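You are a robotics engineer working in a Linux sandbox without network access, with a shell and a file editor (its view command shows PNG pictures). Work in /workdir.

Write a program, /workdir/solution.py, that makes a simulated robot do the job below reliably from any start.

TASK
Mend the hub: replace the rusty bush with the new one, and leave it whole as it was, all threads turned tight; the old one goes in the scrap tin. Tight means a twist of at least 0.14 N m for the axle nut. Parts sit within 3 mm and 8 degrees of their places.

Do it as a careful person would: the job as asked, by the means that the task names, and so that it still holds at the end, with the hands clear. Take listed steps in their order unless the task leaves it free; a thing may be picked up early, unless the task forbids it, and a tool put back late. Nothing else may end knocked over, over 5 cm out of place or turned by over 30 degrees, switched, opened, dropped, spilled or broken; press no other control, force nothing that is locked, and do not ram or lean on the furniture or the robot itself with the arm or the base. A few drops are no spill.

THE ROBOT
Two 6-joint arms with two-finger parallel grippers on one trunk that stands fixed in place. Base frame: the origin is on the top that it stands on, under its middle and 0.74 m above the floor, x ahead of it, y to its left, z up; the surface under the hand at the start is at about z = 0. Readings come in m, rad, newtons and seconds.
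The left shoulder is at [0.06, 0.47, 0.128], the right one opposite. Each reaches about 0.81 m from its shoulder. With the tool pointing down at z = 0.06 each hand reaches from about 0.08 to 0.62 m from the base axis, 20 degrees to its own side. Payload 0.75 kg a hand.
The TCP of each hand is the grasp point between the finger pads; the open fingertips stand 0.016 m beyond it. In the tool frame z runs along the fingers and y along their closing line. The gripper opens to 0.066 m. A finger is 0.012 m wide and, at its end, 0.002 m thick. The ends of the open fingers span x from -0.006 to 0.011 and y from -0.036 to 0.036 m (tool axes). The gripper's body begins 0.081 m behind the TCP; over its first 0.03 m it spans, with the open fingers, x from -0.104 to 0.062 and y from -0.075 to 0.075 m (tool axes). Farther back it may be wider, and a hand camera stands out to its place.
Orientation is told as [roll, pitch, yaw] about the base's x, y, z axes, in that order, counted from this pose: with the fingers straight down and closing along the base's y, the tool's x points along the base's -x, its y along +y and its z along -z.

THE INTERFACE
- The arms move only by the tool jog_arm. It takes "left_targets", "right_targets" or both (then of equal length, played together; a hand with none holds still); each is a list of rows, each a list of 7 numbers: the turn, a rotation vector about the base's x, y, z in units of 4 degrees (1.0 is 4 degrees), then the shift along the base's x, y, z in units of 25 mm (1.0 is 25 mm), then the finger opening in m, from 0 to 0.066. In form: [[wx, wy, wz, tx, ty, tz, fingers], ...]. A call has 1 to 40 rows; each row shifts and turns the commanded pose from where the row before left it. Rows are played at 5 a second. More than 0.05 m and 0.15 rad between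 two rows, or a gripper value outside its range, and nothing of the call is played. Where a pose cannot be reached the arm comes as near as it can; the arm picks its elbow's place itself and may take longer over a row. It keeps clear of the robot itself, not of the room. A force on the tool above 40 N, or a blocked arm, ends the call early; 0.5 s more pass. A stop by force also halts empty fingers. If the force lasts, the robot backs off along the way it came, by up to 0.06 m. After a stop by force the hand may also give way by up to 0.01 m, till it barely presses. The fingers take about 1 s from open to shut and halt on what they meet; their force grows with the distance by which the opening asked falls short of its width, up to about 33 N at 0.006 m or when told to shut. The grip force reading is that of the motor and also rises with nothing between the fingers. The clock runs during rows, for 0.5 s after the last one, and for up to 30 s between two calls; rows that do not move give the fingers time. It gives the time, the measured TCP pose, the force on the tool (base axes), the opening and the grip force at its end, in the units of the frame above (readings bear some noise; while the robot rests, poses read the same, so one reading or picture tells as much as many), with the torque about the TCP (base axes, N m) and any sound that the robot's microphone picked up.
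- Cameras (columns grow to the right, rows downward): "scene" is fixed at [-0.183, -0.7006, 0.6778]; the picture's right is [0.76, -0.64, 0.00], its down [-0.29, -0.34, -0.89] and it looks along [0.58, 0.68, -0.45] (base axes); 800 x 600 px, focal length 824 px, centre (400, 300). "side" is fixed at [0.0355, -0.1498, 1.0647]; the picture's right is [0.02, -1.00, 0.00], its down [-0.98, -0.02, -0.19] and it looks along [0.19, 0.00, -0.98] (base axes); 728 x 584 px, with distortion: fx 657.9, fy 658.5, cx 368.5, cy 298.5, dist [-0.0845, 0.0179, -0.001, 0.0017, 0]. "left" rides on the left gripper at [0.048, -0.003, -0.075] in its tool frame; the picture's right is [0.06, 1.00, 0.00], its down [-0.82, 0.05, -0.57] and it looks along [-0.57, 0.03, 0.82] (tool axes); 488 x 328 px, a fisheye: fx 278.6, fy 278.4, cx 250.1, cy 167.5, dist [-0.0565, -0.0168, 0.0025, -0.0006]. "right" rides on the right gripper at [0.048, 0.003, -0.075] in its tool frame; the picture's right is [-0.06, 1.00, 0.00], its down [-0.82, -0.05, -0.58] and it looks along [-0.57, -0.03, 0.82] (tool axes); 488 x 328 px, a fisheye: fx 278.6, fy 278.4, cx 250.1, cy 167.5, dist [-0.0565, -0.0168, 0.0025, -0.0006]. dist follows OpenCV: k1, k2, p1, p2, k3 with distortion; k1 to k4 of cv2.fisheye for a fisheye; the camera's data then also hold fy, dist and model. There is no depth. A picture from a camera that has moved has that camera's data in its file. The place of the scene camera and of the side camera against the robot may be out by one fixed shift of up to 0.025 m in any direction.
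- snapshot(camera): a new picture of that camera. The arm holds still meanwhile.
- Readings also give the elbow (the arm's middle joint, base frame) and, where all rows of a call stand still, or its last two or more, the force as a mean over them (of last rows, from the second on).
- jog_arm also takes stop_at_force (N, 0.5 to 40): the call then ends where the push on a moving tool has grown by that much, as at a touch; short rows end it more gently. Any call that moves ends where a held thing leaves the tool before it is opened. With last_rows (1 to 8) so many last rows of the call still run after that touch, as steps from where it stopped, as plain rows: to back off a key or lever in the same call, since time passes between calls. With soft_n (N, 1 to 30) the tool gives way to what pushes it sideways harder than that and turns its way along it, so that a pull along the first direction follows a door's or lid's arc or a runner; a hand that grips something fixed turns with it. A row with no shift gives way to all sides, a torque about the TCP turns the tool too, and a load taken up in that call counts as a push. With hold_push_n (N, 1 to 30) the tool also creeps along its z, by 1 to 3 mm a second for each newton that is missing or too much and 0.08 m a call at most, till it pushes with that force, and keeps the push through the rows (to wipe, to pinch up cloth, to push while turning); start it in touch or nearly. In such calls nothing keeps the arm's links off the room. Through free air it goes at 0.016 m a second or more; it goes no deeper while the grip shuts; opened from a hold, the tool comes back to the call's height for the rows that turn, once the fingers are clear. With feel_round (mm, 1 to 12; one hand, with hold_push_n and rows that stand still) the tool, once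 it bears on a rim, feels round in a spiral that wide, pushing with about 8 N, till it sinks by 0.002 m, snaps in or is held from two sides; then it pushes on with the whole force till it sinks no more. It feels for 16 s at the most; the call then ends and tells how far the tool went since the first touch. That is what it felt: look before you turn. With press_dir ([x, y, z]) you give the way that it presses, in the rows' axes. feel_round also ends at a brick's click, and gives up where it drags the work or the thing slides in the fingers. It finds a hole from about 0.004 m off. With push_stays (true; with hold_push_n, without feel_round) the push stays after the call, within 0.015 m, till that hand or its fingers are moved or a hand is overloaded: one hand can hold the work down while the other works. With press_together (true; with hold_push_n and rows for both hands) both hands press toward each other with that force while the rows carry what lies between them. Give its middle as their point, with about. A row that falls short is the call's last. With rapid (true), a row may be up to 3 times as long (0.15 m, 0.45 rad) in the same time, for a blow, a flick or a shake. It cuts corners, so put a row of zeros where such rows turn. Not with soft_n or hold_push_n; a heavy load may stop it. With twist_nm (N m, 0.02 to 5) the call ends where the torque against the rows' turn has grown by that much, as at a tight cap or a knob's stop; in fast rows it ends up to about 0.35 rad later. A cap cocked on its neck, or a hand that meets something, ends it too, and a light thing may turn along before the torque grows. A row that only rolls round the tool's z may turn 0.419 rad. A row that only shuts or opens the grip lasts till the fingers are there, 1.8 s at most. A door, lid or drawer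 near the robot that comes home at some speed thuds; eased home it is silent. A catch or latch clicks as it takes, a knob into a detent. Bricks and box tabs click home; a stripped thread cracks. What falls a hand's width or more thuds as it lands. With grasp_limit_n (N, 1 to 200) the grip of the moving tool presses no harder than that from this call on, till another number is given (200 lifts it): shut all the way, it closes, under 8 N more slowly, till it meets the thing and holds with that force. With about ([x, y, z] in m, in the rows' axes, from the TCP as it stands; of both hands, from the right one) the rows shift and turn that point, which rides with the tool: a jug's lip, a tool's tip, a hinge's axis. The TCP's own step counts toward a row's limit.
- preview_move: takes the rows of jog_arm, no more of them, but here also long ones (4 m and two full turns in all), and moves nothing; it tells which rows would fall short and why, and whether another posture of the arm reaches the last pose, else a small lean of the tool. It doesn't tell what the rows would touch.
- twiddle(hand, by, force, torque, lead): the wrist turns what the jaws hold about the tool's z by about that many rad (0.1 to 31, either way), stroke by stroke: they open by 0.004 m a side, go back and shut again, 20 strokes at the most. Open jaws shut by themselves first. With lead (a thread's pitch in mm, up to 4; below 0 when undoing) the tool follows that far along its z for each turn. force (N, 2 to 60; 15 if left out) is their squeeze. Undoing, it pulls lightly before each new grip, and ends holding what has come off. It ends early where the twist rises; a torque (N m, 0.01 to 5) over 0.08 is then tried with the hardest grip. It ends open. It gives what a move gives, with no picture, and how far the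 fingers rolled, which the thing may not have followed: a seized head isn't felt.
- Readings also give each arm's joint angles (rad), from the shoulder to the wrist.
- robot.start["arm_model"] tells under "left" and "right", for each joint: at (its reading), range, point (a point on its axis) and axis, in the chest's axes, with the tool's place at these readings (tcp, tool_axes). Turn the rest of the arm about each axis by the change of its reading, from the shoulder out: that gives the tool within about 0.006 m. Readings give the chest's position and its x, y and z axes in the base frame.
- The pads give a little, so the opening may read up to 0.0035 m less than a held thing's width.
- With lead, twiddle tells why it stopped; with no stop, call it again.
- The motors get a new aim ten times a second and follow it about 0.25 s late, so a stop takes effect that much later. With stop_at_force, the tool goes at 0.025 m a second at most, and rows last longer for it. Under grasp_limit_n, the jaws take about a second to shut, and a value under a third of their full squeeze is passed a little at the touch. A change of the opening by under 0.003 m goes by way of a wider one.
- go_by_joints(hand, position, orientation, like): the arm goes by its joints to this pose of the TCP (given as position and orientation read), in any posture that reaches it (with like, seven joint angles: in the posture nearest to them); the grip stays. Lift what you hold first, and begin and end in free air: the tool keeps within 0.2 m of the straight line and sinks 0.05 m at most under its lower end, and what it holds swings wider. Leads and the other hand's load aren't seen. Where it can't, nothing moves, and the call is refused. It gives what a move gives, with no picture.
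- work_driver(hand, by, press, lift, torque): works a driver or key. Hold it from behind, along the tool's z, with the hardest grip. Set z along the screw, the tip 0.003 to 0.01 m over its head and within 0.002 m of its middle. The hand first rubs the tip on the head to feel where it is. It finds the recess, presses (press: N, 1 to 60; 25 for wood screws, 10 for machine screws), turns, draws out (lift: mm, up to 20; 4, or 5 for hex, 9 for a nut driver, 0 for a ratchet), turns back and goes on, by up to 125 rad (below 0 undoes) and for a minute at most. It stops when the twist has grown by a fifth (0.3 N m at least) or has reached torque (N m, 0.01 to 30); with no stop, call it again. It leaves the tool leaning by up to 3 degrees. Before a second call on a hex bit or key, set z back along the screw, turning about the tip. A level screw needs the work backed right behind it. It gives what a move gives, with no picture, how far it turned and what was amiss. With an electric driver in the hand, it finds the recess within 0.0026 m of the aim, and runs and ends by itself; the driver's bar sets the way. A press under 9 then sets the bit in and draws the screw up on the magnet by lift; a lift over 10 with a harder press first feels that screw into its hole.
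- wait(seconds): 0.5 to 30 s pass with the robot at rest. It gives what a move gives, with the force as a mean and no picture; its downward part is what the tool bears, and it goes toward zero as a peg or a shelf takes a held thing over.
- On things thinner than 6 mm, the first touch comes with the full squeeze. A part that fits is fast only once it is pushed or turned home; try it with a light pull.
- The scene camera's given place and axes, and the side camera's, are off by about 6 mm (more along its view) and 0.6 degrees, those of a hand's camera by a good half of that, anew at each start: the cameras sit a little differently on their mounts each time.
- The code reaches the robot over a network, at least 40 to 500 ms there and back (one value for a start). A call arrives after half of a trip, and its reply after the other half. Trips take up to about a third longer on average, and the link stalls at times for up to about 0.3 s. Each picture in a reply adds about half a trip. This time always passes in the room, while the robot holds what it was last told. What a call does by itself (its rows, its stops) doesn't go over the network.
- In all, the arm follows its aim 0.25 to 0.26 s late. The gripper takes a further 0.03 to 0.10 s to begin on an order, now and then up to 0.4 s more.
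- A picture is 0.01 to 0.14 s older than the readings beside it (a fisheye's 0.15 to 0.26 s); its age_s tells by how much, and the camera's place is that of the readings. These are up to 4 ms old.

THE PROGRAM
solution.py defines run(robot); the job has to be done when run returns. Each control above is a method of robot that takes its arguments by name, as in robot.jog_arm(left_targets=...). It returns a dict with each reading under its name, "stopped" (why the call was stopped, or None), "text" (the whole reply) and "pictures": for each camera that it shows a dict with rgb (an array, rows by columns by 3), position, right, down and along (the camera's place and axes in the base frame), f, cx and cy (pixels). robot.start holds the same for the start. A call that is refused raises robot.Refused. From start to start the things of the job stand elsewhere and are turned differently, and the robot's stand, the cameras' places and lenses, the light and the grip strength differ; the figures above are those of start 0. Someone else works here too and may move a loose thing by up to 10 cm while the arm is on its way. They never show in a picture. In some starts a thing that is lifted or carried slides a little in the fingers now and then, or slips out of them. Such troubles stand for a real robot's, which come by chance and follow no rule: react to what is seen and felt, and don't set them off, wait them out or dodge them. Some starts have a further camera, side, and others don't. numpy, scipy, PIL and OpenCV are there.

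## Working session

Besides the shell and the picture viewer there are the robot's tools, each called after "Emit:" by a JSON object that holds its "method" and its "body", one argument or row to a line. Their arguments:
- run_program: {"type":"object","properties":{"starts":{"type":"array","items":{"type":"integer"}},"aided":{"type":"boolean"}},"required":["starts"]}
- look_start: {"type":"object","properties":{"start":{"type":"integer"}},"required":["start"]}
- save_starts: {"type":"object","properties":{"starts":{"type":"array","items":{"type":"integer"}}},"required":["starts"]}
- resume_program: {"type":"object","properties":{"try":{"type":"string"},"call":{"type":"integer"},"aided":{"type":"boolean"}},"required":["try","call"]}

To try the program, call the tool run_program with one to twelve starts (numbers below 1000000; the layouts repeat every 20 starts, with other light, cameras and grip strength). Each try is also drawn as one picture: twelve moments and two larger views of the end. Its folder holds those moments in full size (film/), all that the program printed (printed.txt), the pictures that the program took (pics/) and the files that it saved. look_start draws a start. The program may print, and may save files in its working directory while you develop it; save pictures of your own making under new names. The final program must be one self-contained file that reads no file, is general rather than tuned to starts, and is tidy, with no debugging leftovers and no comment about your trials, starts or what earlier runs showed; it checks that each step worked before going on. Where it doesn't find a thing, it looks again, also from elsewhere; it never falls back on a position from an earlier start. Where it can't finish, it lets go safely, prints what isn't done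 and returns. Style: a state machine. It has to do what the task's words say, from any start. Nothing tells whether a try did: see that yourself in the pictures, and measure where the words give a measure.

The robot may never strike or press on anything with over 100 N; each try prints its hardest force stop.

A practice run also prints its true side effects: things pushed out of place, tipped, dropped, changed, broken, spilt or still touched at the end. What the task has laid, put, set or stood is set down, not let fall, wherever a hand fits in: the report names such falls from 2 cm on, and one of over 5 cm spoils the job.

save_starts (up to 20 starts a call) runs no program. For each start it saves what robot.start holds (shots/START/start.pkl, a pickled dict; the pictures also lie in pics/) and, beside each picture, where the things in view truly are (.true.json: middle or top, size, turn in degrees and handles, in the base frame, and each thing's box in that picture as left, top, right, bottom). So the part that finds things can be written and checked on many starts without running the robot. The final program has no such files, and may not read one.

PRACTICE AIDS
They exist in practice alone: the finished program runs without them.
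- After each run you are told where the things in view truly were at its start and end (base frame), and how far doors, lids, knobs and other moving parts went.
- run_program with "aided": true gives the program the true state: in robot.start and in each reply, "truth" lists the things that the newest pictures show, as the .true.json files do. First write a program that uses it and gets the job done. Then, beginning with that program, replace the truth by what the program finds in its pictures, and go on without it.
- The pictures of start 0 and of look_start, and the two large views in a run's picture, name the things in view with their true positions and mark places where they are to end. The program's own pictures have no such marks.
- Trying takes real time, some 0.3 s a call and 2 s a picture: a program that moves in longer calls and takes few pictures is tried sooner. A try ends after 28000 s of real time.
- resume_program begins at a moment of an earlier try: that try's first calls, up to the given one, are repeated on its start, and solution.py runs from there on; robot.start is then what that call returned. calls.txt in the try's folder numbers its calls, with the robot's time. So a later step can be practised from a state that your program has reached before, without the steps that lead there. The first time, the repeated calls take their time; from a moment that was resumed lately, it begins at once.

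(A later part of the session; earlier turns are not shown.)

```bash
cd /workdir && ls && cat build.sh && wc -l src/* && python3 sm.py 047
```

```text
build.sh
cam.py
e.py
e_survey.py
ed.py
geo.py
lib0.py
mont.py
o0.txt
o1.txt
old
pics
plot.py
runs
shots
sm.py
solution.py
src
start0
t.py
t2.py
t3.py
t4.py
t5.py
t6.py
t_lie.py
t_tin.py
tl.py
v
x_cal.py
x_lay.py
x_t.py
cd /workdir
cat src/[a-g]_*.py src/dev.py > solution.py
[ -n "$1" ] && echo "RESUME = $1" >> solution.py
[ -n "$2" ] && cat $2 >> solution.py
python3 -c "import solution"
  130 src/a_base.py
  151 src/b_cam.py
  266 src/c_models.py
  366 src/c_parts.py
  250 src/d_arm.py
   87 src/dev.py
  178 src/e_bench.py
  364 src/f_hands.py
  291 src/g_job.py
 2083 total
== 047_start145
   survey@0 findloose@11 offnut@40 offspacer@139 offsprock@169 findrusty@196 scraprust@199 scraprust@227 fitnewbus@229 fitsprock@278 fitspacer@326 fitnut@366 runnutdow@422 tightennu@485 withdraw@501
   twists: twists [0.2 0.24 0.28 0.28
   seen height: -0.8 | 0.1 | 7.4 | 0.6
   lowered: -3. | -9.1 | 5.4 | 8.1 | 12.6 | -1. | -3. | -0.4 | 7. | 0.3
   lift: -4.2/-1.8 | -0.2/4.8 | 2.1/2.3 | -1.0/-4.4 | 1.3/-3.0 | 2.0/-9.4 | 2.7/-4.3 | -1.7/-1.6 | 2.7/-1.3 | 1.3/-0.6 | 1.9/-4.4 | 2.2/-5.6 | -2.1/-2.3 | -1.8/-1.0 | -2.1/-0.4 | -0.4/-0.7
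   seated: bush 1.0 | sprocket 0.97 | spacer 0.51 | 0.79 0.65
   rust : rust [0.24 0.01 0.02 0.01]
   low: ['recognise new bush 0.26 [-6.4  2', 'recognise new bush 0.4 [ 15.1 -1', 'in hand rusty bush 0.57 [-0.  -0', 'in hand spacer 0.64 [ 0. -0. -0.']
   grip worst xy 1.5 z -1.9..2.5 18
== 047_start146
   survey@0 findloose@11 offnut@22 offspacer@115 offsprock@147 findrusty@175 scraprust@178 scraprust@210 fitnewbus@212 fitsprock@244 fitspacer@296 fitspacer@303 fitnut@348 runnutdow@383 tightennu@444 withdraw@460
   twists: [0.1 0.14 0.22 0.32 0.33
   seen height: 0.6 | 1.5 | 1.6
   lowered: 10.4 | -7.4 | 4.7 | -0.2 | 0.5 | -2.7 | 0.8 | -0.3
   lift: 0.9/-3.2 | -0.4/4.4 | 1.3/1.4 | -2.8/-3.0 | 3.7/-5.5 | 4.1/-1.9 | 0.1/-4.6 | 1.4/-1.5 | 0.1/-2.4 | 0.6/-1.8 | 3.7/-3.8 | 2.8/-3.8 | -0.8/1.1 | -0.6/-2.3 | 1.1/-2.0 | 1.5/-0.1
   seated: bush 1.0 | sprocket 0.96 | spacer 0.41 | 1.0 0.61
   rust : rust [ 0.27  0.   -0.03 -0.01]
   low: ['in hand rusty bush 0.6 [ 0.2 -0.', 'in hand rusty bush 0.62 [ 0.1  0', 'recognise spacer 0.1 [ 7.1 -7.5 ', 'recognise spacer 0.15 [-11.1   5', 'in hand spacer 0.55 [ 0.1 -0.   ', 'in hand axle nut 0.54 [-0.1  0.4', 'in hand axle nut 0.62 [ 0. -0.  ']
   grip worst xy 1.0 z -2.1..1.7 18
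== 047_start147
   survey@0 findloose@11 offnut@22 offspacer@117 offsprock@141 findrusty@175 scraprust@178 scraprust@205 fitnewbus@207 fitsprock@268 fitspacer@349 fitnut@387 runnutdow@421 tightennu@481 withdraw@495
   twists: twists [0.22 0.25 0.3
   seen height: 0.1 | -0.6 | 2.3
   lowered: 12.7 | 12.5 | 10.4 | -12.3 | 2.7 | -4.4 | 0. | 12.8 | -1. | -1.4 | 1.7
   lift: -0.3/-5.1 | -0.1/-5.6 | -0.1/-2.0 | -1.2/4.3 | 4.4/-1.9 | 6.4/1.1 | 3.4/-3.7 | 2.5/-2.6 | 1.1/-1.2 | -0.5/0.4 | 0.4/-1.5 | 0.4/-2.0 | 1.1/-5.1 | 0.9/-2.9 | -0.2/-1.7 | -1.0/-1.5 | -1.0/0.9 | 0.2/-0.7
   seated: bush 0.99 | sprocket 0.95 | spacer 0.3 | 0.93 0.61
   rust : rust [ 0.25 -0.01  0.02 -0.05]
   low: ['in hand rusty bush 0.52 [ 0.3 -0', 'in hand spacer 0.52 [ 0.1  0.2 -']
   grip worst xy 1.2 z -0.9..1.5 18
== 047_start148
   survey@0 findloose@11 offnut@22 offspacer@121 offsprock@147 findrusty@175 scraprust@178 scraprust@206 fitnewbus@208 fitsprock@245 fitspacer@292 fitnut@329 runnutdow@366 tightennu@423 withdraw@441
   twists: 0.17 0.19 0.23 0.27 0.24
   seen height: -0.4 | -0.2 | 0.6
   lowered: -6.7 | 6.9 | -8. | 8. | -0.5 | -1.7 | -1.3 | -0.1
   lift: -0.6/-1.7 | 0.0/-2.3 | 2.9/-4.9 | -0.1/-6.3 | 5.0/-6.2 | 4.8/-1.7 | 2.7/-2.4 | 0.8/-2.8 | 4.2/-1.1 | 4.1/0.5 | 1.4/-3.3 | 0.7/-2.5 | 3.1/-2.9 | 2.8/-0.9 | -0.6/-1.7 | -0.8/-0.5
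   seated: bush 1.0 | sprocket 0.92 | spacer 0.51 | 0.84 0.48
   rust : rust [0.23 0.01 0.02 0.02]
   low: ['in hand rusty bush 0.55 [ 0.2 -0', 'in hand spacer 0.47 [ 0.5 -0.   ', 'nut 0.62 [0.4 0.3 1.3] 30']
   grip worst xy 0.9 z -0.9..1.5 18
== 047_start149
   survey@0 findloose@11 offnut@22 offspacer@120 offsprock@145 findrusty@171 scraprust@174 scraprust@201 fitnewbus@203 fitsprock@238 fitspacer@291 fitnut@332 runnutdow@368 tightennu@426 withdraw@440
   twists: twists [0.18 0.22 0.26 0.27
   seen height: 0.7 | -0.5 | 1.4
   lowered: -9.2 | 2.3 | 3.3 | 8.1 | 0.6 | -2.5 | -0.9 | 0.9
   lift: -0.8/0.6 | -1.4/-6.8 | 0.6/2.7 | 0.2/-4.2 | 0.0/-1.3 | 1.9/-4.4 | 1.1/-4.3 | 2.3/2.6 | 0.4/-0.9 | 0.7/-2.5 | 3.5/-3.7 | 3.6/-4.9 | -0.8/0.1 | -1.5/-0.6 | -1.5/-0.9 | -1.8/-0.5
   seated: bush 1.0 | sprocket 0.93 | spacer 0.56 | 0.98 0.55
   rust : rust [0.22 0.01 0.06 0.05]
   low: ['nut 0.64 [ 0.   0.  -0.6] 7', 'in hand spacer 0.5 [-0.   0.2  0', 'in hand axle nut 0.62 [-0.3  0.5', 'nut 0.48 [-0.2 -0.2  0.6] 33']
   grip worst xy 1.1 z -1.3..0.9 19
== 047_start150
   survey@0 findloose@11 offnut@26 offspacer@121 offsprock@148 findrusty@178 scraprust@181 scraprust@210 fitnewbus@212 fitsprock@243 fitspacer@291 fitnut@325 runnutdow@355 tightennu@425 withdraw@438
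   twists: twists [0.1 0.23 0.25 0.27
   seen height: -0.9 | 0.5 | 1.5
   lowered: 11.3 | 9.5 | -7.7 | 0.2 | -1.1 | -2. | -0.6 | 1.4
   lift: -2.3/5.0 | -1.6/3.7 | -2.0/3.8 | -0.5/-6.2 | 3.7/-4.7 | 4.1/-0.8 | 1.1/2.0 | 4.1/-2.4 | -0.7/-0.1 | -1.4/-0.8 | 1.4/-2.6 | 1.0/-1.8 | -1.1/-1.3 | -1.0/1.2 | 0.3/-2.3 | 1.0/-2.4
   seated: bush 0.99 | sprocket 0.95 | spacer 0.28 | 0.77 0.64
   rust : rust [ 0.24  0.01 -0.03  0.01]
   low: ['in hand rusty bush 0.59 [ 0.3 -0', 'in hand spacer 0.53 [ 0.1 -0.2  ']
   grip worst xy 1.0 z -1.6..2.1 18
== 047_start151
   survey@0 findloose@11 offnut@22 offspacer@124 offsprock@153 findrusty@184 scraprust@187 scraprust@214 fitnewbus@216 fitsprock@248 fitspacer@293 fitnut@336 runnutdow@373 tightennu@437 withdraw@452
   twists: twists [0.22 0.3 0.37
   seen height: -0.5 | 1.1 | 2.2
   lowered: 6.4 | 6.2 | 13.3 | 13.8 | 3.1 | -1. | -2.3 | -0.9 | 1.8
   lift: -4.6/1.4 | -4.3/2.9 | 3.7/2.8 | -1.0/-1.0 | 3.8/-0.1 | 0.6/-6.6 | 4.1/0.1 | 3.4/0.4 | 1.2/-1.8 | 0.1/-1.5 | 3.3/-5.0 | 5.7/-6.4 | 3.8/-3.1 | 1.5/-1.5 | 0.8/-1.8 | 0.5/-2.4
   seated: bush 1.0 | sprocket 0.97 | spacer 0.38 | 0.77 0.64
   rust : rust [0.24 0.02 0.06 0.  ]
   low: ['nut 0.64 [0.1 0.1 7.6] 40', 'in hand rusty bush 0.61 [-0.1 -0', 'in hand spacer 0.51 [0. 0. 0.] [', 'in hand spacer 0.47 [-0.5  0.3  ']
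   grip worst xy 1.7 z -2.5..1.8 18
== 047_start152
   survey@0 findloose@11 offnut@40 offspacer@136 offsprock@165 findrusty@189 scraprust@192 scraprust@220 fitnewbus@222 fitsprock@256 fitspacer@306 fitnut@341 fitnut@347 runnutdow@384 tightennu@443 withdraw@458
   twists: twists [0.16 0.24 0.34
   seen height: -0.1 | 0.7 | 0.2
   lowered: 8.6 | -5.8 | 7.8 | 5.6 | -0.2 | -0.5 | -0.1 | -0.2
   lift: -1.5/-4.2 | -0.7/-4.1 | -1.7/1.7 | -1.9/1.6 | 6.0/-4.0 | 4.3/2.5 | 3.7/-5.1 | 1.6/0.5 | 1.7/-3.4 | 4.2/0.0 | 2.7/-3.8 | 2.0/-4.9 | -0.9/0.0 | -0.4/-0.7 | -0.1/-1.5 | -0.2/-2.3
   seated: bush 1.0 | sprocket 0.97 | spacer 0.34 | 0.88 0.63
   rust : rust [ 0.24 -0.01  0.01 -0.03]
   low: ['recognise new bush 0.36 [ 9.4 -5', 'recognise new bush 0.42 [10.5  1', 'in hand rusty bush 0.54 [ 0.2 -0', 'in hand spacer 0.55 [ 0.1  0.1 -', 'recognise axle nut 0.53 [ 8.3 -4', 'recognise axle nut 0.43 [10.  -8']
   grip worst xy 0.7 z -2.5..0.6 18
== 047_start153
   survey@0 findloose@11 offnut@22 offspacer@113 offsprock@142 findrusty@171 scraprust@174 scraprust@203 fitnewbus@205 fitsprock@244 fitspacer@297 fitnut@333 fitnut@339 runnutdow@380 tightennu@432 withdraw@447
   twists: twists [0.21 0.33 0.37
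   seen height: -0.5 | -0.8 | 3.7
   lowered: -0.8 | -1.9 | 2.4 | 6.3 | -0.6 | -2.8 | -1.8 | 3.1
   lift: -1.3/0.2 | 0.6/3.8 | 2.0/3.3 | 0.6/-4.6 | 3.8/-1.4 | 7.9/-9.6 | 2.9/-3.6 | 0.7/1.1 | -0.3/-1.2 | 1.6/-1.2 | 4.4/-5.9 | 4.1/-5.4 | -2.0/1.0 | -1.3/-3.7 | -1.4/-1.0 | -0.9/-1.0
   seated: bush 0.99 | sprocket 0.92 | spacer 0.36 | 0.95 0.62
   rust : rust [ 0.22 -0.02  0.05 -0.08]
   low: ['in hand rusty bush 0.6 [ 0.2 -0.', 'in hand spacer 0.59 [0.2 0.  0.1', 'recognise axle nut 0.12 [-4.6 13', 'recognise axle nut 0.2 [ 11.1 -1']
   grip worst xy 0.7 z -1.3..1.5 18
== 047_start154
   survey@0 findloose@11 offnut@22 offspacer@118 offsprock@147 findrusty@177 scraprust@180 scraprust@208 fitnewbus@210 fitsprock@260 fitspacer@313 fitnut@350 runnutdow@391 tightennu@455 withdraw@469
   twists: twists [0.18 0.27 0.29
   seen height: 2.3 | 1.4 | 3.7
   lowered: -4.9 | -4.9 | -4. | 5.1 | 11.8 | 2.1 | -2.7 | 0.7 | 9. | 3.2
   lift: 0.4/-3.2 | -0.9/-2.1 | 2.3/-1.0 | 2.6/0.9 | 4.2/-3.8 | 5.4/-6.6 | 3.7/-6.1 | 5.8/-5.3 | 1.3/-3.1 | 0.7/-1.1 | 0.4/-1.8 | 0.4/-4.4 | -2.5/-1.3 | -2.0/0.4 | -0.5/-0.9 | 0.3/-3.2
   seated: bush 0.99 | sprocket 0.97 | spacer 0.49 | 1.0 0.54
   rust : rust [ 0.23 -0.03 -0.07 -0.08]
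   low: ['in hand rusty bush 0.46 [-0.2 -0', 'in hand rusty bush 0.54 [ 0.2 -0', 'in hand spacer 0.43 [0.1 0.  0.1']
   grip worst xy 1.3 z -1.0..1.3 19
== 047_start157
   survey@0 findloose@11 offnut@38 offspacer@124 offsprock@152 findrusty@180 scraprust@183 scraprust@213 fitnewbus@215 fitsprock@248 fitspacer@298 fitnut@337 runnutdow@374 tightennu@431 withdraw@443
   twists: twists [0.19 0.28 0.3
   seen height: 1.0 | 3.4 | 2.3
   lowered: 5.9 | 9.2 | -7.3 | -2.8 | 0.8 | -2.9 | 3. | 1.9
   lift: 2.3/3.7 | -0.3/2.5 | -0.9/0.7 | -1.3/-1.2 | 1.5/-3.3 | 4.8/-2.0 | 1.3/-0.5 | 1.3/1.0 | 0.9/-1.3 | 0.6/-0.5 | 0.1/-2.1 | 0.2/-2.6 | -0.1/-1.3 | -0.4/-3.1 | 0.5/-2.2 | -0.0/-2.8
   seated: bush 1.0 | sprocket 0.93 | spacer 0.51 | 0.88 0.59
   rust : rust [ 0.25 -0.   -0.02 -0.02]
   low: ['recognise new bush 0.4 [ 4.   5.', 'in hand rusty bush 0.57 [-0.2  0', 'in hand rusty bush 0.62 [ 0.2 -0', 'in hand rusty bush 0.57 [0.1 0. ', 'in hand spacer 0.43 [0.5 0.1 0.2']
   grip worst xy 0.6 z -0.9..1.0 18
== 047_start160
   survey@0 findloose@11 offnut@22 offspacer@113 offsprock@139 findrusty@166 scraprust@169 scraprust@200 fitnewbus@202 fitsprock@236 fitspacer@288 fitnut@325 runnutdow@358 tightennu@414 withdraw@429
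   twists: twists [0.17 0.27 0.3
   seen height: -0.4 | 1.7 | 1.1
   lowered: 2.3 | 5.3 | 6.8 | -1.8 | -0.7 | -2.2 | 0.7 | 0.8
   lift: 1.2/-0.7 | 2.3/-5.6 | 1.5/0.8 | 1.7/-2.9 | 3.5/-0.4 | 5.3/1.7 | 3.2/0.6 | 3.9/-2.6 | 0.4/-1.7 | -1.2/0.3 | 4.2/-5.5 | 4.1/-3.9 | 1.5/-3.0 | 1.7/-1.1 | 0.3/-1.0 | 0.3/-0.2
   seated: bush 1.0 | sprocket 0.98 | spacer 0.29 | 0.91 0.63
   rust : rust [ 0.24  0.   -0.03  0.01]
   low: ['in hand rusty bush 0.6 [ 0.1 -0.', 'in hand spacer 0.59 [-0.1 -0.1  ']
   grip worst xy 1.7 z -1.1..1.7 18
```

```bash
cd /workdir && cat src/a_base.py src/b_cam.py src/dev.py
```

```text
from functools import cached_property
from itertools import product

import cv2
import numpy as np
from scipy.optimize import least_squares
from scipy.spatial.transform import Rotation

MM = 1e-3
DEG = np.pi / 180
UP = np.array([0.0, 0.0, 1.0])
FINGERS_DOWN = np.diag([-1.0, 1.0, -1.0])
OPEN = 0.066
TIP = 0.016
HOVER = 0.007
MARGIN = 0.005
ROLL = 2.75
NEAR, FAR = 0.06, 0.47
LINE = 2
SURE = 0.6
PITCH = 0.00125


def unit(v):
    return v / (np.linalg.norm(v, axis=-1, keepdims=True) + 1e-12)


def turn(vector):
    return cv2.Rodrigues(np.asarray(vector, float))[0]


def turn_vector(R):
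    return Rotation.from_matrix(R).as_rotvec()


def about_z(angle):
    return turn(UP * angle)


def wrap(angle, period=2 * np.pi):
    return (angle + period / 2) % period - period / 2


def heading(v):
    return float(np.arctan2(v[1], v[0]))


def toward(angle):
    return np.array([np.cos(angle), np.sin(angle), 0.0])


def at_height(p, z):
    return np.array([p[0], p[1], z])


def apart(a, b):
    return float(np.hypot(a[0] - b[0], a[1] - b[1]))


def tool_axes(yaw, lean=0.0):
    """Tool axes with the camera looking toward yaw and the fingers leaning that way."""
    return about_z(yaw) @ turn([0, -lean, 0]) @ FINGERS_DOWN


class Setback(Exception):
    """A step did not work out."""


class Kinematics:
    """The six moving joints of one arm, from the model that the robot gives."""

    def __init__(self, start, name):
        model = start['arm_model'][name]
        chest, axes = np.array(start['chest position']), np.array(start['chest axes']).T
        self.used = [i for i, (lo, hi) in enumerate(model['range']) if hi > lo]
        self.at = np.array(model['at'])[self.used]
        self.points = np.array(model['point'])[self.used] @ axes.T + chest
        self.axes = unit(np.array(model['axis'])[self.used] @ axes.T)
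        self.tcp = axes @ model['tcp'] + chest
        self.tool = axes @ Rotation.from_matrix(np.array(model['tool_axes']).T).as_matrix()
        self.shoulder, elbow, wrist = self.points[[1, 2, 4]]
        upper, fore = elbow - self.shoulder, wrist - elbow
        self.hand = np.linalg.norm(self.tcp - wrist)
        self.span = np.linalg.norm(upper) + np.linalg.norm(fore)
        self.straight = self.at[2] - np.arctan2(np.cross(upper, fore) @ self.axes[2], upper @ fore)
        self.facing = heading(wrist - self.shoulder)
        self.roll_sign = np.sign(self.axes[5] @ self.tool[:, 2])
        self.low, self.high = (np.array(model['range'])[self.used] + [0.17, -0.17]).T
        self.low[2], self.low[4] = self.straight + 0.2, 0.3

    def forward(self, q):
        """TCP, tool axes and Jacobian (shift over turn)."""
        R, t = np.eye(3), np.zeros(3)
        points, axes = [], []
        for point, axis, angle in zip(self.points, self.axes, q - self.at):
            points.append(R @ point + t)
            axes.append(R @ axis)
            R = R @ turn(axis * angle)
            t = points[-1] - R @ point
        p = R @ self.tcp + t
        return p, R @ self.tool, np.vstack([np.cross(axes, p - np.array(points)).T, np.array(axes).T])

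    def error(self, q, p, R):
        now, axes, J = self.forward(q)
        return np.r_[p - now, turn_vector(R @ axes.T)], J

    def inverse(self, p, R, q=None):
        """The joints for a pose, near q or else with the elbow up; None if there are none."""
        if self.stretch(p, R) >= 1:
            return None
        fresh = q is None
        if fresh:
            swing = wrap(self.bearing(p - R[:, 2] * self.hand) - self.facing) * self.axes[0, 2]
            q = np.array([self.at[0] + swing, 0, 1.4, 0, 1.5, 0])
            q[5] = self.roll_sign * heading(self.forward(q)[1].T @ R[:, 0])
        for _ in range(60):
            error, J = self.error(q, p, R)
            if np.abs(error).max() < 1e-6:
                return np.r_[q[:5], wrap(q[5])] if fresh else q
            step = np.linalg.solve(J.T @ J + 1e-7 * np.eye(6), J.T @ error)
            q = q + step * min(1.0, 0.25 / np.abs(step).max())
            q[2] = max(q[2], self.straight + 0.01)
        return None

    def stretch(self, p, R):
        """Distance from shoulder to wrist as a share of the straight arm."""
        return np.linalg.norm(p - R[:, 2] * self.hand - self.shoulder) / self.span

    def bearing(self, p):
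        return heading(p - self.shoulder)


class View:
    """One picture of a fisheye hand camera. Pixel centres lie on whole numbers."""

    def __init__(self, picture):
        self.rgb = np.asarray(picture['rgb'])
        self.image = self.rgb.astype(np.float32)
        self.focal = np.array([picture['f'], picture.get('fy', picture['f'])])
        self.middle = np.array([picture['cx'], picture['cy']]) - 0.5
        self.dist = np.asarray(picture['dist'], float)
        self.p = np.array(picture['position'], float)
        axes = np.array([picture['right'], picture['down'], picture['along']], float).T
        self.R = Rotation.from_matrix(axes).as_matrix()
        self.clear = self.lens_mask()

    def lens_mask(self):
        rows, columns = np.indices(self.rgb.shape[:2])
        mask = np.hypot(columns - self.middle[0], rows - self.middle[1]) < 0.88 * self.focal[0]
        mask[:3] = mask[-3:] = mask[:, :3] = mask[:, -3:] = False
        return mask

    @cached_property
    def grain(self):
        """The edges' directions as complex numbers with the angle doubled; faint edges give small ones."""
        image = cv2.GaussianBlur(self.image, (0, 0), 0.8)
        slope = (cv2.Sobel(image, -1, 1, 0) + 1j * cv2.Sobel(image, -1, 0, 1)) / 8
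        return ((slope ** 2).mean(2) / ((np.abs(slope) ** 2).mean(2) + 9) * self.clear).astype(np.complex64)

    def bend(self, angle):
        a, k = angle * angle, self.dist
        return 1 + a * (k[0] + a * (k[1] + a * (k[2] + a * k[3])))

    def pixel(self, X):
        """Pixels of points given in the camera's axes."""
        r = np.hypot(X[..., 0], X[..., 1]) + 1e-12
        angle = np.minimum(np.arctan2(r, X[..., 2]), 1.4)
        return X[..., :2] * (angle * self.bend(angle) / r)[..., None] * self.focal + self.middle

    def project(self, P):
        return self.pixel((P - self.p) @ self.R)

    def ray(self, uv):
        xy = (np.asarray(uv, float) - self.middle) / self.focal
        r = np.hypot(xy[..., 0], xy[..., 1]) + 1e-12
        angle = r
        for _ in range(12):
            angle = r / self.bend(angle)
        return np.concatenate([xy * (np.sin(angle) / r)[..., None], np.cos(angle)[..., None]], -1) @ self.R.T

    def on_level(self, uv, z):
        ray = self.ray(uv)
        return self.p + ray * ((z - self.p[2]) / ray[..., 2])[..., None]

    def sees(self, uv):
        rows, columns = self.clear.shape
        at = np.clip(np.round(uv), 0, [columns - 1, rows - 1]).astype(int)
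        return self.clear[at[..., 1], at[..., 0]]

    def cover(self, P):
        """Leave out the pixels behind a thing with these points."""
        hull = cv2.convexHull(np.round(self.project(P)).astype(np.int32))
        mask = cv2.fillConvexPoly(np.zeros(self.clear.shape, np.uint8), hull, 1)
        self.clear &= cv2.dilate(mask, np.ones((7, 7), np.uint8)) == 0
        self.__dict__.pop('grain', None)

    def colours(self, uv, image=None):
        flat = np.asarray(uv, np.float32).reshape(-1, 2)
        count = len(flat)
        flat = np.resize(flat, (-(-count // 512), 512, 2))
        out = cv2.remap(self.image if image is None else image, flat[..., 0], flat[..., 1],
                        cv2.INTER_CUBIC, borderMode=cv2.BORDER_REPLICATE)
        return out.reshape((-1,) + out.shape[2:])[:count].reshape(np.shape(uv)[:-1] + out.shape[2:])

    def normals(self, P, N, T):
        """Pixels of edge points and the edge's normals there, on the side of N."""
        uv = self.project(P)
        t = unit(self.project(P + T * 1e-4) - uv)
        n = np.stack([t[:, 1], -t[:, 0]], 1)
        return uv, n * np.where(((self.project(P + N * 1e-4) - uv) * n).sum(1) < 0, -1, 1)[:, None]

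    def edges(self, uv, n, reach, sign=0):
        """Offset, strength and polarity of the best edge along each normal; the sign LINE asks for a bright line."""
        s = np.arange(-reach - 2.5, reach + 2.51, 0.5)
        t = np.stack([-n[:, 1], n[:, 0]], 1)
        across = uv[:, None] + n[:, None] * s[None, :, None]
        profile = sum(self.colours(across + t[:, None] * k) for k in (-0.7, 0, 0.7)) / 3
        slope, s, sign = profile[:, 4:-2] - profile[:, 2:-4], s[3:-3], np.reshape(sign, (-1, 1))
        before, middle, after = profile[:, :-6].mean(2), profile[:, 3:-3].mean(2), profile[:, 6:].mean(2)
        line = np.where(middle > np.maximum(before, after), middle - (before + after) / 2, 0)
        g = np.where(sign == LINE, line, np.where(slope.mean(2) * sign >= 0, np.sqrt((slope ** 2).mean(2)), 0))
        peak = (g[:, 1:-1] >= g[:, :-2]) & (g[:, 1:-1] > g[:, 2:])
        best = np.argmax(np.where(peak, g[:, 1:-1] * np.exp(-0.5 * (s[1:-1] / reach) ** 2), 0), 1) + 1
        row = np.arange(len(uv))
        a, b, c = g[row, best - 1], g[row, best], g[row, best + 1]
        offset = s[best] + 0.5 * np.clip(0.5 * (a - c) / np.minimum(a - 2 * b + c, -1e-6), -1, 1)
        return offset, np.where(peak.any(1), b, 0), np.sign(slope[row, best].mean(1)) * (sign[:, 0] != LINE)


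def finger_edges(gap):
    """Points, outward normals and tangents of the fingers' outlines, in tool axes."""
    P, N, T = [], [], []
    for side in (-1, 1):
        near, far, root, outer, back = (np.array([x, side * (gap / 2 / MM + y), z]) * MM for x, y, z in (
            (9.0, 0.05, 16.07), (-1.5, 0.05, 16.07), (-14.85, 2.98, -30), (9.0, -0.4, 16.07), (15.55, 12.17, -15)))
        for a, b, normal, share in ((near, far, [0, -side, 0], np.linspace(0.25, 0.75, 8)),
                                    (far, root, [0, -side, 0], np.linspace(0.06, 0.95, 24)),
                                    (outer, back, [0, side, 0], np.linspace(0.08, 0.95, 20))):
            P.append(a + (b - a) * share[:, None])
            N.append(np.tile(normal, (len(share), 1)))
            T.append(np.tile(unit(b - a), (len(share), 1)))
    return np.concatenate(P), np.concatenate(N), np.concatenate(T)


def finger_mask(view, tool, gap):
    """The pixels that the fingers cover."""
    mask = np.zeros(view.clear.shape, np.uint8)
    for side in (-1, 1):
        corners = np.array([(-27, 5.6, -72), (-1.5, 0, 16), (9, 0, 16), (17, 15, -22), (27, 17, -27),
                            (29, 40, -30), (29, 60, -60), (10, 40, -72)]) * MM
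        corners[:, 1] = side * (corners[:, 1] + gap / 2)
        rim = np.concatenate([np.linspace(a, b, 8) for a, b in zip(corners, np.roll(corners, -1, 0))])
        cv2.fillPoly(mask, [np.round(view.project(tool.place(rim))).astype(np.int32)], 1)
    return cv2.dilate(mask, np.ones((5, 5), np.uint8)) > 0


def fit_mount(view, mount, gap):
    """The camera's true place and axes in the tool frame, from the outlines of the dark fingers."""
    P, N, T = finger_edges(gap)
    shade = np.log(cv2.GaussianBlur(view.image.mean(2), (0, 0), 1.5) + 10)

    def place(x):
        view.p, view.R = mount.p + x[:3] * MM, mount.R @ turn(x[3:] * MM)
        return view.project(P)

    def refine(x):
        for reach in (8, 5, 3, 2):
            place(x)
            uv, n = view.normals(P, N, T)
            offset, strength, _ = view.edges(uv, n, reach, 1)
            seen, ok = uv + n * offset[:, None], strength > 6
            x = least_squares(lambda x: np.r_[((place(x) - seen) * n).sum(1)[ok] / 0.5, x / [3, 3, 5, 4, 4, 4]],
                              x, loss='cauchy', f_scale=max(1.0, reach / 3)).x
        share = np.mean(ok & (np.abs(((place(x) - seen) * n).sum(1)) < 0.6))
        return Fit(view.p, view.R, share)

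    place(np.zeros(6))
    shifts = grid(np.zeros(3), 13, 1, np.arange(-14, 15, 2))
    uv, across = view.project(P - shifts[:, None] * MM), view.normals(P, N, T)[1] * 3
    contrast = np.clip(view.colours(uv + across, shade) - view.colours(uv - across, shade), -0.6, 0.6).mean(1)
    return best(refine(np.r_[shifts[k], 0, 0, 0]) for k in np.argsort(-contrast)[:12:4])


import pickle, os
np.set_printoptions(precision=4, suppress=True, linewidth=200)
RESUME = None
_look = Arm.look
_n = [0]
def _dev_look(self):
    v = _look(self)
    d = {k: x for k, x in v.__dict__.items() if k in ('focal', 'middle', 'dist', 'p', 'R')}
    d['clear'] = np.packbits(v.clear)
    pr = lambda f: f and (f.p, f.R)
    pickle.dump(dict(view=d, arm=self.name, tool=pr(self.tool), hold=pr(self.hold) if self.part else None, part=getattr(self.part, 'name', None), q=self.q, state={k: x for k, x in self.rig.state.items() if k not in ('pictures', 'text', 'arm_model')}, shift=self.shift, offsets=self.offsets, mount=pr(self.mount),
                     hub=pr(_job[0].hub), socket=_job[0].socket, poses={p.name: pr(p.pose) for p in _job[0].parts}), open(f'snap{_n[0]:03d}.pkl', 'wb'))
    cv2.imwrite(f'snap{_n[0]:03d}.png', v.rgb[..., ::-1]); v.number = _n[0]; _n[0] += 1
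    return v
Arm.look = _dev_look
_call = Rig.call
_c = [0]
_job = [None]
def angles(R): return np.round(np.degrees(Rotation.from_matrix(R @ FINGERS_DOWN).as_euler('xyz')), 1)
def change(a, b): return f'{np.round((a.p - b.p) * 1000, 1)} {np.round(turn_vector(a.R @ b.R.T) / DEG, 1)}'
def _dev_call(self, control, **a):
    r = _call(self, control, **a); _c[0] += 1
    h = a.get('hand') or a.get('camera') or ('left' if 'left_targets' in a else 'right')
    if h not in ('left', 'right'): h = 'left'
    s = self.state; arm = getattr(self, h)
    extra = {k: v for k, v in r.items() if not k.startswith(('left', 'right', 'chest', 'stops so')) and k not in ('stopped', 'text', 'time', 'pictures', 'truth', 'taken')}
    with open('trace.txt', 'a') as f:
        if control == 'snapshot': print(_c[0], f'snap{_n[0]}', h[0], file=f)
        else: print(_c[0], f"{s['time']:.0f}", h[0], np.round(arm.tool.p * 1000, 1), angles(arm.tool.R), 'F', np.round(s[h + '_contact_force']).astype(int), 'Tz', s[h + '_torque'][2], 'gap', round(s[h + '_finger_gap'] * 1000, 1),
              {k: v for k, v in a.items() if 'targets' not in k and k not in ('hand', 'camera', 'position', 'orientation')} or '', (r.get('stopped') or '')[:90], extra or '', 'OUT OF REACH ' + r['text'][-300:] if 'out of reach' in r['text'] else '', file=f)
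    return r
Rig.call = _dev_call
_follow = Arm.follow
def _dev_follow(self, path, free=True):
    d = dict(call=_c[0] + 1, arm=self.name, before=self.q, path=np.array(path), bias=self.bias.copy(), free=free, part=getattr(self.part, 'name', None), goal=self.pose(path[-1]).p)
    r = _follow(self, path, free)
    d.update(after=self.q, p=self.tool.p, F=self.value('contact_force'), T=self.value('torque'), done=r)
    with open('moves.pkl', 'ab') as f: pickle.dump(d, f)
    return r
Arm.follow = _dev_follow
def note(*a):
    with open('trace.txt', 'a') as f: print('   #', *a, file=f)
def say(*a):
    print(f'[{_c[0]}]', *a); note(*a)
    import sys, traceback
    if sys.exc_info()[0] not in (None, Setback): print('BUG', traceback.format_exc())
_init = Job.__init__
def _dev_init(self, robot):
    _init(self, robot); _job[0] = self
Job.__init__ = _dev_init
def _pack(job):
    pr = lambda f: f and (f.p, f.R)
    plain = lambda o: {k: (('fit', pr(v)) if isinstance(v, Fit) else ('part', job.parts.index(v)) if isinstance(v, Part) else ('arm', v.name) if isinstance(v, Arm) else ('raw', v))
                       for k, v in o.__dict__.items() if not isinstance(v, (Rig, Kinematics, Shape, tuple))}
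    return dict(job=plain(job), parts=[{k: v for k, v in plain(p).items() if k in ('pose', 'seated', 'spot')} for p in job.parts], arms=[plain(a) for a in job.arms], start=job.rig._start, c=_c[0], n=_n[0])
def _unpack(job, d):
    def put(o, items):
        for k, (kind, v) in items.items():
            setattr(o, k, Fit(*v) if kind == 'fit' else job.parts[v] if kind == 'part' else getattr(job, v) if kind == 'arm' else v)
    put(job, d['job'])
    for o, items in zip(job.parts + job.arms, d['parts'] + d['arms']): put(o, items)
    _c[0], _n[0] = d['c'], d['n']
def checkpoint(job, state):
    _job[0] = job
    note('=====', state, 'at call', _c[0])
    d = _pack(job); d['state'] = state
    pickle.dump(d, open(f'ck{_c[0]:04d}_{state}.pkl', 'wb'))
def run(robot):
    if RESUME:
        import glob
        d = pickle.load(open(glob.glob(f'/workdir/runs/{RESUME[0]}*/ck{RESUME[1]:04d}_*.pkl')[0], 'rb'))
        class Proxy:
            start = d['start']
            def __getattr__(self, k): return getattr(robot, k)
        job = Job(Proxy()); job.rig._start = d['start']; _unpack(job, d)
        job.rig.state.update(robot.start)
        for a in job.arms: a.update()
        _job[0] = job
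        if 'experiment' in globals(): return experiment(job)
        return job.work(RESUME[2] if len(RESUME) > 2 else d['state'])
    job = Job(robot); job.rig._start = dict(robot.start); _job[0] = job
    job.rig._start['pictures'] = {k: v for k, v in robot.start['pictures'].items() if k in ('left', 'right')}
    note('mount', job.left.mount.share, job.right.mount.share)
    if 'experiment' in globals(): return experiment(job)
    job.work()
```

```bash
cd /workdir && cat src/c_models.py
```

```text
BOARD = 0.012
STAND_TOP = 0.022
HUB_TOP = 0.092
BUSH_TOP = 0.102
PLATE = 0.110
BOSS_TOP = 0.125
NUT_SEAT = 0.139
NUT_FREE = 0.1465
AXLE_TOP = 0.154
PIN_CIRCLE = 0.03625
TIN_TOP = 0.04
FINE = ((3, None), (2, None), (1.5, None))


def circle(radius, z, count, centre=(0, 0), first=0.0, side=1):
    """Points, normals and tangents of a level circle; side -1 makes it a hole."""
    a = first + np.arange(count) * 2 * np.pi / count
    N = np.stack([np.cos(a), np.sin(a), 0 * a], 1)
    return N * radius + [centre[0], centre[1], z], N * side, np.cross(UP, N)


def polygon(corners, shares):
    step = np.roll(corners, -1, 0) - corners
    T = np.tile(unit(step), (len(shares), 1))
    return np.concatenate([corners + step * share for share in shares]), np.cross(T, UP), T


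def hexagon(radius, z, centre=(0, 0), shares=(0.2, 0.4, 0.6, 0.8)):
    return polygon(circle(radius, z, 6, centre)[0], shares)


class Shape:
    """The edges of a thing in its own frame, each as (points, kind, name, polarity).

    The kind tells when an edge shows: 'flat' with the top face, 'top' where the wall below it faces away, 'foot' where
    the wall above it faces the camera, 'rim' in either case, 'side' where the sight grazes the wall. Polarity 1 means
    brighter along the normal. Blocks are upright cylinders (x, y, radius, low, high) that hide edges.
    """

    def __init__(self, edges, blocks=()):
        self.P, self.N, self.T = (np.concatenate([edge[0][k] for edge in edges]) for k in range(3))
        self.kind, self.name, self.sign = (np.concatenate([[edge[k]] * len(edge[0][0]) for edge in edges])
                                           for k in (1, 2, 3))
        self.kinds = [self.kind == kind for kind in ('flat', 'top', 'foot', 'rim', 'side')]
        self.blocks = blocks

    def visible(self, eye):
        sight = unit(eye - self.P)
        slant = (unit(sight * [1, 1, 0]) * self.N).sum(1)
        above, facing = sight[:, 2] > 0.25, (sight * self.N).sum(1) > 0.05
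        ok = np.select(self.kinds, [above, above & ~facing, facing, above | facing, np.abs(slant) < 0.13], False)
        for x, y, radius, low, high in self.blocks:
            for z in np.linspace(low, high, 8):
                Q = self.P + sight * ((z - self.P[:, 2]) / sight[:, 2])[:, None]
                ok &= (z < self.P[:, 2] + 0.002) | (np.hypot(Q[:, 0] - x, Q[:, 1] - y) > radius)
        return ok


def seat_of(k):
    return PIN_CIRCLE * toward((k + 0.5) * np.pi / 2)


def sprocket_shape():
    """The sprocket about the middle of its plate's top, without what the axle and its parts may hide."""
    corners = [radius * toward(2.46 * DEG + k * 2 * np.pi / 34 + width / 2 / radius) for k in range(34)
               for radius, width in ((0.06414, -0.0055), (0.069, -0.0039), (0.069, 0.0039), (0.06414, 0.0055))]
    edges = [(polygon(np.array(corners), (0.5,)), 'top', 'teeth', 0),
             (circle(0.0205, 0.015, 36), 'top', 'boss', 0), (circle(0.0205, 0, 36), 'foot', 'boss', 0)]
    for k in range(4):
        edges.append((circle(0.007, 0, 12, 0.04914 * toward(k * np.pi / 2), side=-1), 'top', 'holes', 0))
        edges.append((hexagon(0.00658, 0.0017, seat_of(k), (0.35, 0.65)), 'flat', 'bolts', 0))
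    return Shape(edges, [(0, 0, 0.0204, 0.001, 0.015), (0, 0, 0.012, 0.015, AXLE_TOP - PLATE)])


def spinning_sprocket_shape():
    """Those of its edges that do not depend on how it is spun."""
    P, N, T = circle(0.0665, 0, 60)
    return Shape([((P, T, N), 'flat', 'flanks', 0), (circle(0.069, 0, 60), 'top', 'tips', 0),
                  (circle(0.06414, 0, 60), 'top', 'roots', 0), (circle(0.0205, 0.015, 24), 'rim', 'boss', 0)])


SPROCKET, SPINNING_SPROCKET = sprocket_shape(), spinning_sprocket_shape()


def hub_shape(rusty=None, empty=None):
    """The bare hub about the middle of its bushes' tops."""
    edges = [(circle(0.05455, -0.01, 90), 'rim', 'rim', -1), (circle(0.0628, -0.0292, 90), 'foot', 'flange', -1),
             (circle(0.0158, 0.001, 30), 'foot', 'collar', -1), (circle(0.0043, 0.0515, 14), 'flat', 'axle', 0)]
    blocks = [(0, 0, 0.006, 0.002, 0.049), (0, 0, 0.0156, -0.009, 0.001)]
    for k in range(4):
        centre = seat_of(k)[:2]
        if k == empty:
            edges.append((circle(0.0134, -0.0103, 36, centre, side=-1), 'foot', 'socket', -1))
            continue
        edges.append((circle(0.013, -0.0103, 28, centre), 'foot', 'feet', 1))
        if k == rusty:
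            edges.append((circle(0.013, 0, 28, centre), 'top', 'rust', 1))
        else:
            edges.append((circle(0.0114, 0, 28, centre), 'flat', 'rings', 1))
            edges.append((circle(0.006, 0, 20, centre), 'flat', 'rings', LINE))
        blocks.append((*centre, 0.0128, -0.009, 0))
    return Shape(edges, blocks)


def barrel_shape(radius, height, kind):
    """A part on its side: its ends, and along its wall the outline ('side') or the streaks that light draws ('foot')."""
    lines = [circle(radius, -depth, 24) for depth in np.linspace(0.2, 0.8, 8 if kind == 'side' else 4) * height]
    return Shape([((P, N, np.tile(UP, (len(P), 1))), kind, 'wall', 0) for P, N, _ in lines]
                 + [(circle(radius, -height, 36), 'foot', 'foot', 0), (circle(radius, 0, 36), 'rim', 'rim', 0)])


class Fit:
    """A thing's pose, with the share of its visible edge points that a picture bears out."""

    def __init__(self, p, R, share=0.0):
        self.p, self.R, self.share = np.array(p, float), R, share

    @property
    def yaw(self):
        return heading(self.R[:, 0])

    @property
    def tilt(self):
        return float(np.arccos(np.clip(self.R[2, 2], -1, 1)))

    @property
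    def lies(self):
        return self.tilt > 65 * DEG

    @property
    def askew(self):
        return 12 * DEG < self.tilt <= 65 * DEG

    def faces(self, view):
        return unit(view.p - self.p) @ self.R[:, 2] > 0.4

    def place(self, points):
        return points @ self.R.T + self.p

    def __matmul__(self, other):
        return Fit(self.place(other.p), self.R @ other.R)

    def inverse(self):
        return Fit(-self.p @ self.R, self.R.T)

    def shifted(self, step):
        return Fit(self.p + step, self.R)

    def spun(self, angle):
        return Fit(self.p, about_z(angle) @ self.R)


def outline(view, shape, fit, use):
    return view.normals(fit.place(shape.P[use]), shape.N[use] @ fit.R.T, shape.T[use] @ fit.R.T)


def fit_shape(view, shape, guess, stages, shift=0.01, tilt=0.05, spin=0.1, level=None, anchor=None):
    """Pull a shape onto the picture's edges. Stages are (reach in px, edge names or None for all).

    shift, level (height), tilt and spin say how far the pose is expected to lie from anchor (or guess).
    """
    anchor = anchor or guess
    spread = np.array([shift, shift, level or shift, tilt, tilt, spin, 0.15])
    x = np.r_[guess.p - anchor.p, turn_vector(guess.R @ anchor.R.T), 0] / spread

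    def pose(x):
        return Fit(anchor.p + x[:3] * spread[:3], turn(x[3:6] * spread[3:6]) @ anchor.R)

    for reach, names in stages:
        fit = pose(x)
        use = shape.visible((view.p - fit.p) @ fit.R) & view.sees(view.project(fit.place(shape.P)))
        if names:
            use &= np.isin(shape.name, names)
        if use.sum() < 8:
            return fit
        uv, n = outline(view, shape, fit, use)
        offset, strength, polarity = view.edges(uv, n, reach, shape.sign[use])
        seen, ok = uv + n * offset[:, None], strength > 2.5
        weight = ok * np.sqrt(np.minimum(strength / 10, 1))

        def miss(x):
            return ((view.project(pose(x).place(shape.P[use])) - seen) * n).sum(1) + x[6] * spread[6] * polarity

        scale = max(0.4, reach / 4)
        for _ in range(5):
            r = miss(x)
            J = np.stack([(miss(x + step) - r) / 1e-3 for step in np.eye(7) * 1e-3], 1)
            w = weight ** 2 / (1 + (r / scale) ** 2) / (2 * scale) ** 2
            x = x - np.linalg.solve(J.T @ (J * w[:, None]) + np.eye(7), J.T @ (w * r) + x)
    fit = pose(x)
    fit.share = np.sum(ok & (np.abs(miss(x)) < 0.7)) / max(use.sum(), len(use) / 5)
    return fit


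def slide(view, shape, guess, reach, step=1):
    """The guess, shifted at its height by up to reach px to where the edges' directions suit it best, and that score."""
    use = shape.visible((view.p - guess.p) @ guess.R)
    if not use.any():
        return Fit(guess.p, guess.R)
    uv, n = outline(view, shape, guess, use)
    shifts = np.arange(-reach, reach + 1, step)
    rows, columns = view.clear.shape
    u = np.clip(np.round(uv[:, 0]).astype(int)[:, None, None] + shifts[None, None], 0, columns - 1)
    v = np.clip(np.round(uv[:, 1]).astype(int)[:, None, None] + shifts[None, :, None], 0, rows - 1)
    suits = (((n[:, 0] - 1j * n[:, 1]) ** 2)[:, None, None] * view.grain[v, u]).real
    scores = np.array([suits[shape.name[use] == name].mean(0) for name in np.unique(shape.name[use])])
    score = (scores.mean(0) + scores.min(0)) / 2
    row, column = np.unravel_index(score.argmax(), score.shape)
    p = view.on_level(view.project(guess.p) + shifts[[column, row]], guess.p[2])
    return Fit(p, guess.R, score.max())


def agreement(view, shape, places, axes, blur):
    """How well the edges' directions, spread by blur px, suit the shape at each of many like poses."""
    use = shape.visible((view.p - places[0]) @ axes[0])
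    P, T = (points[use] @ axes.transpose(0, 2, 1) for points in (shape.P, shape.T))
    uv = view.project(P + places[:, None])
    t = unit(view.project(P + places[:, None] + T * 1e-4) - uv)
    grain = view.colours(uv, cv2.GaussianBlur(view.grain[..., None].view(np.float32), (0, 0), blur))
    suits = ((t[..., 1] + 1j * t[..., 0]) ** 2 * (grain[..., 0] + 1j * grain[..., 1])).real
    return sum(suits[:, shape.name[use] == name].mean(1) for name in np.unique(shape.name[use])) / 4


def best(fits):
    return max(fits, key=lambda fit: fit.share)


def grid(centre, half, step, heights=(0.0,)):
    axis = np.arange(-half, half + step / 2, step)
    return np.stack(np.meshgrid(axis, axis, heights), -1).reshape(-1, 3) + centre


def toothed(view, places, axes, blur):
    """How much busier the picture is on the ring of teeth than just inside it, for a sprocket at each of many poses."""
    busy = cv2.GaussianBlur(np.abs(view.grain), (0, 0), blur)
    teeth, plate = (view.colours(view.project(circle(radius, 0, 50)[0] @ axes.transpose(0, 2, 1) + places[:, None]), busy)
                    for radius in (0.0665, 0.059))
    return (teeth - plate).mean(1)


def find_sprocket(view, guess, radius, tilt, spin):
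    """The best fit of the sprocket within radius of the guess, and tilted and spun from it by up to these angles."""
    sight = guess.p - view.p
    across = np.array([view.R[:, 0], unit(np.cross(sight, view.R[:, 0])), unit(sight)])
    pixels = view.focal[0] / np.linalg.norm(sight)
    random, x = np.random.default_rng(0), np.zeros((1, 6))
    for blur, scale in ((0.002, 1), (0.0015, 0.3), (0.00125, 0.15), (0.001, 0.08)):
        steps = random.uniform(-scale, scale, (1500, 6)) * [radius, radius, 0.015, tilt, tilt, 0]
        x = np.vstack([x, random.choice(x, len(steps)) + steps])
        places, axes = guess.p + x[:, :3] @ across, guess.R @ Rotation.from_rotvec(x[:, 3:]).as_matrix()
        score = toothed(view, places, axes, blur * pixels)
        if scale < 1:
            score += agreement(view, SPINNING_SPROCKET, places, axes, blur * pixels)
        order = np.argsort(-score)[:30]
        x = x[order]
    spins = np.array([about_z(angle) for angle in np.arange(-spin, spin, 1.5 * DEG)])
    rough = [guess]
    for k in order[::10]:
        score = agreement(view, SPROCKET, np.tile(places[k], (len(spins), 1)), axes[k] @ spins, 2)
        rough.append(Fit(places[k], axes[k] @ spins[score.argmax()]))
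    plain = ('holes', 'bolts', 'boss')
    fit = best(fit_shape(view, SPROCKET, fit, ((5, plain), (3, plain), (2, plain)), tilt=0.06) for fit in rough)
    quarters = (0, np.pi / 2) if spin >= np.pi / 4 else (0,)
    return best(fit_shape(view, SPROCKET, Fit(fit.p, fit.R @ about_z(angle)), FINE) for angle in quarters)
```

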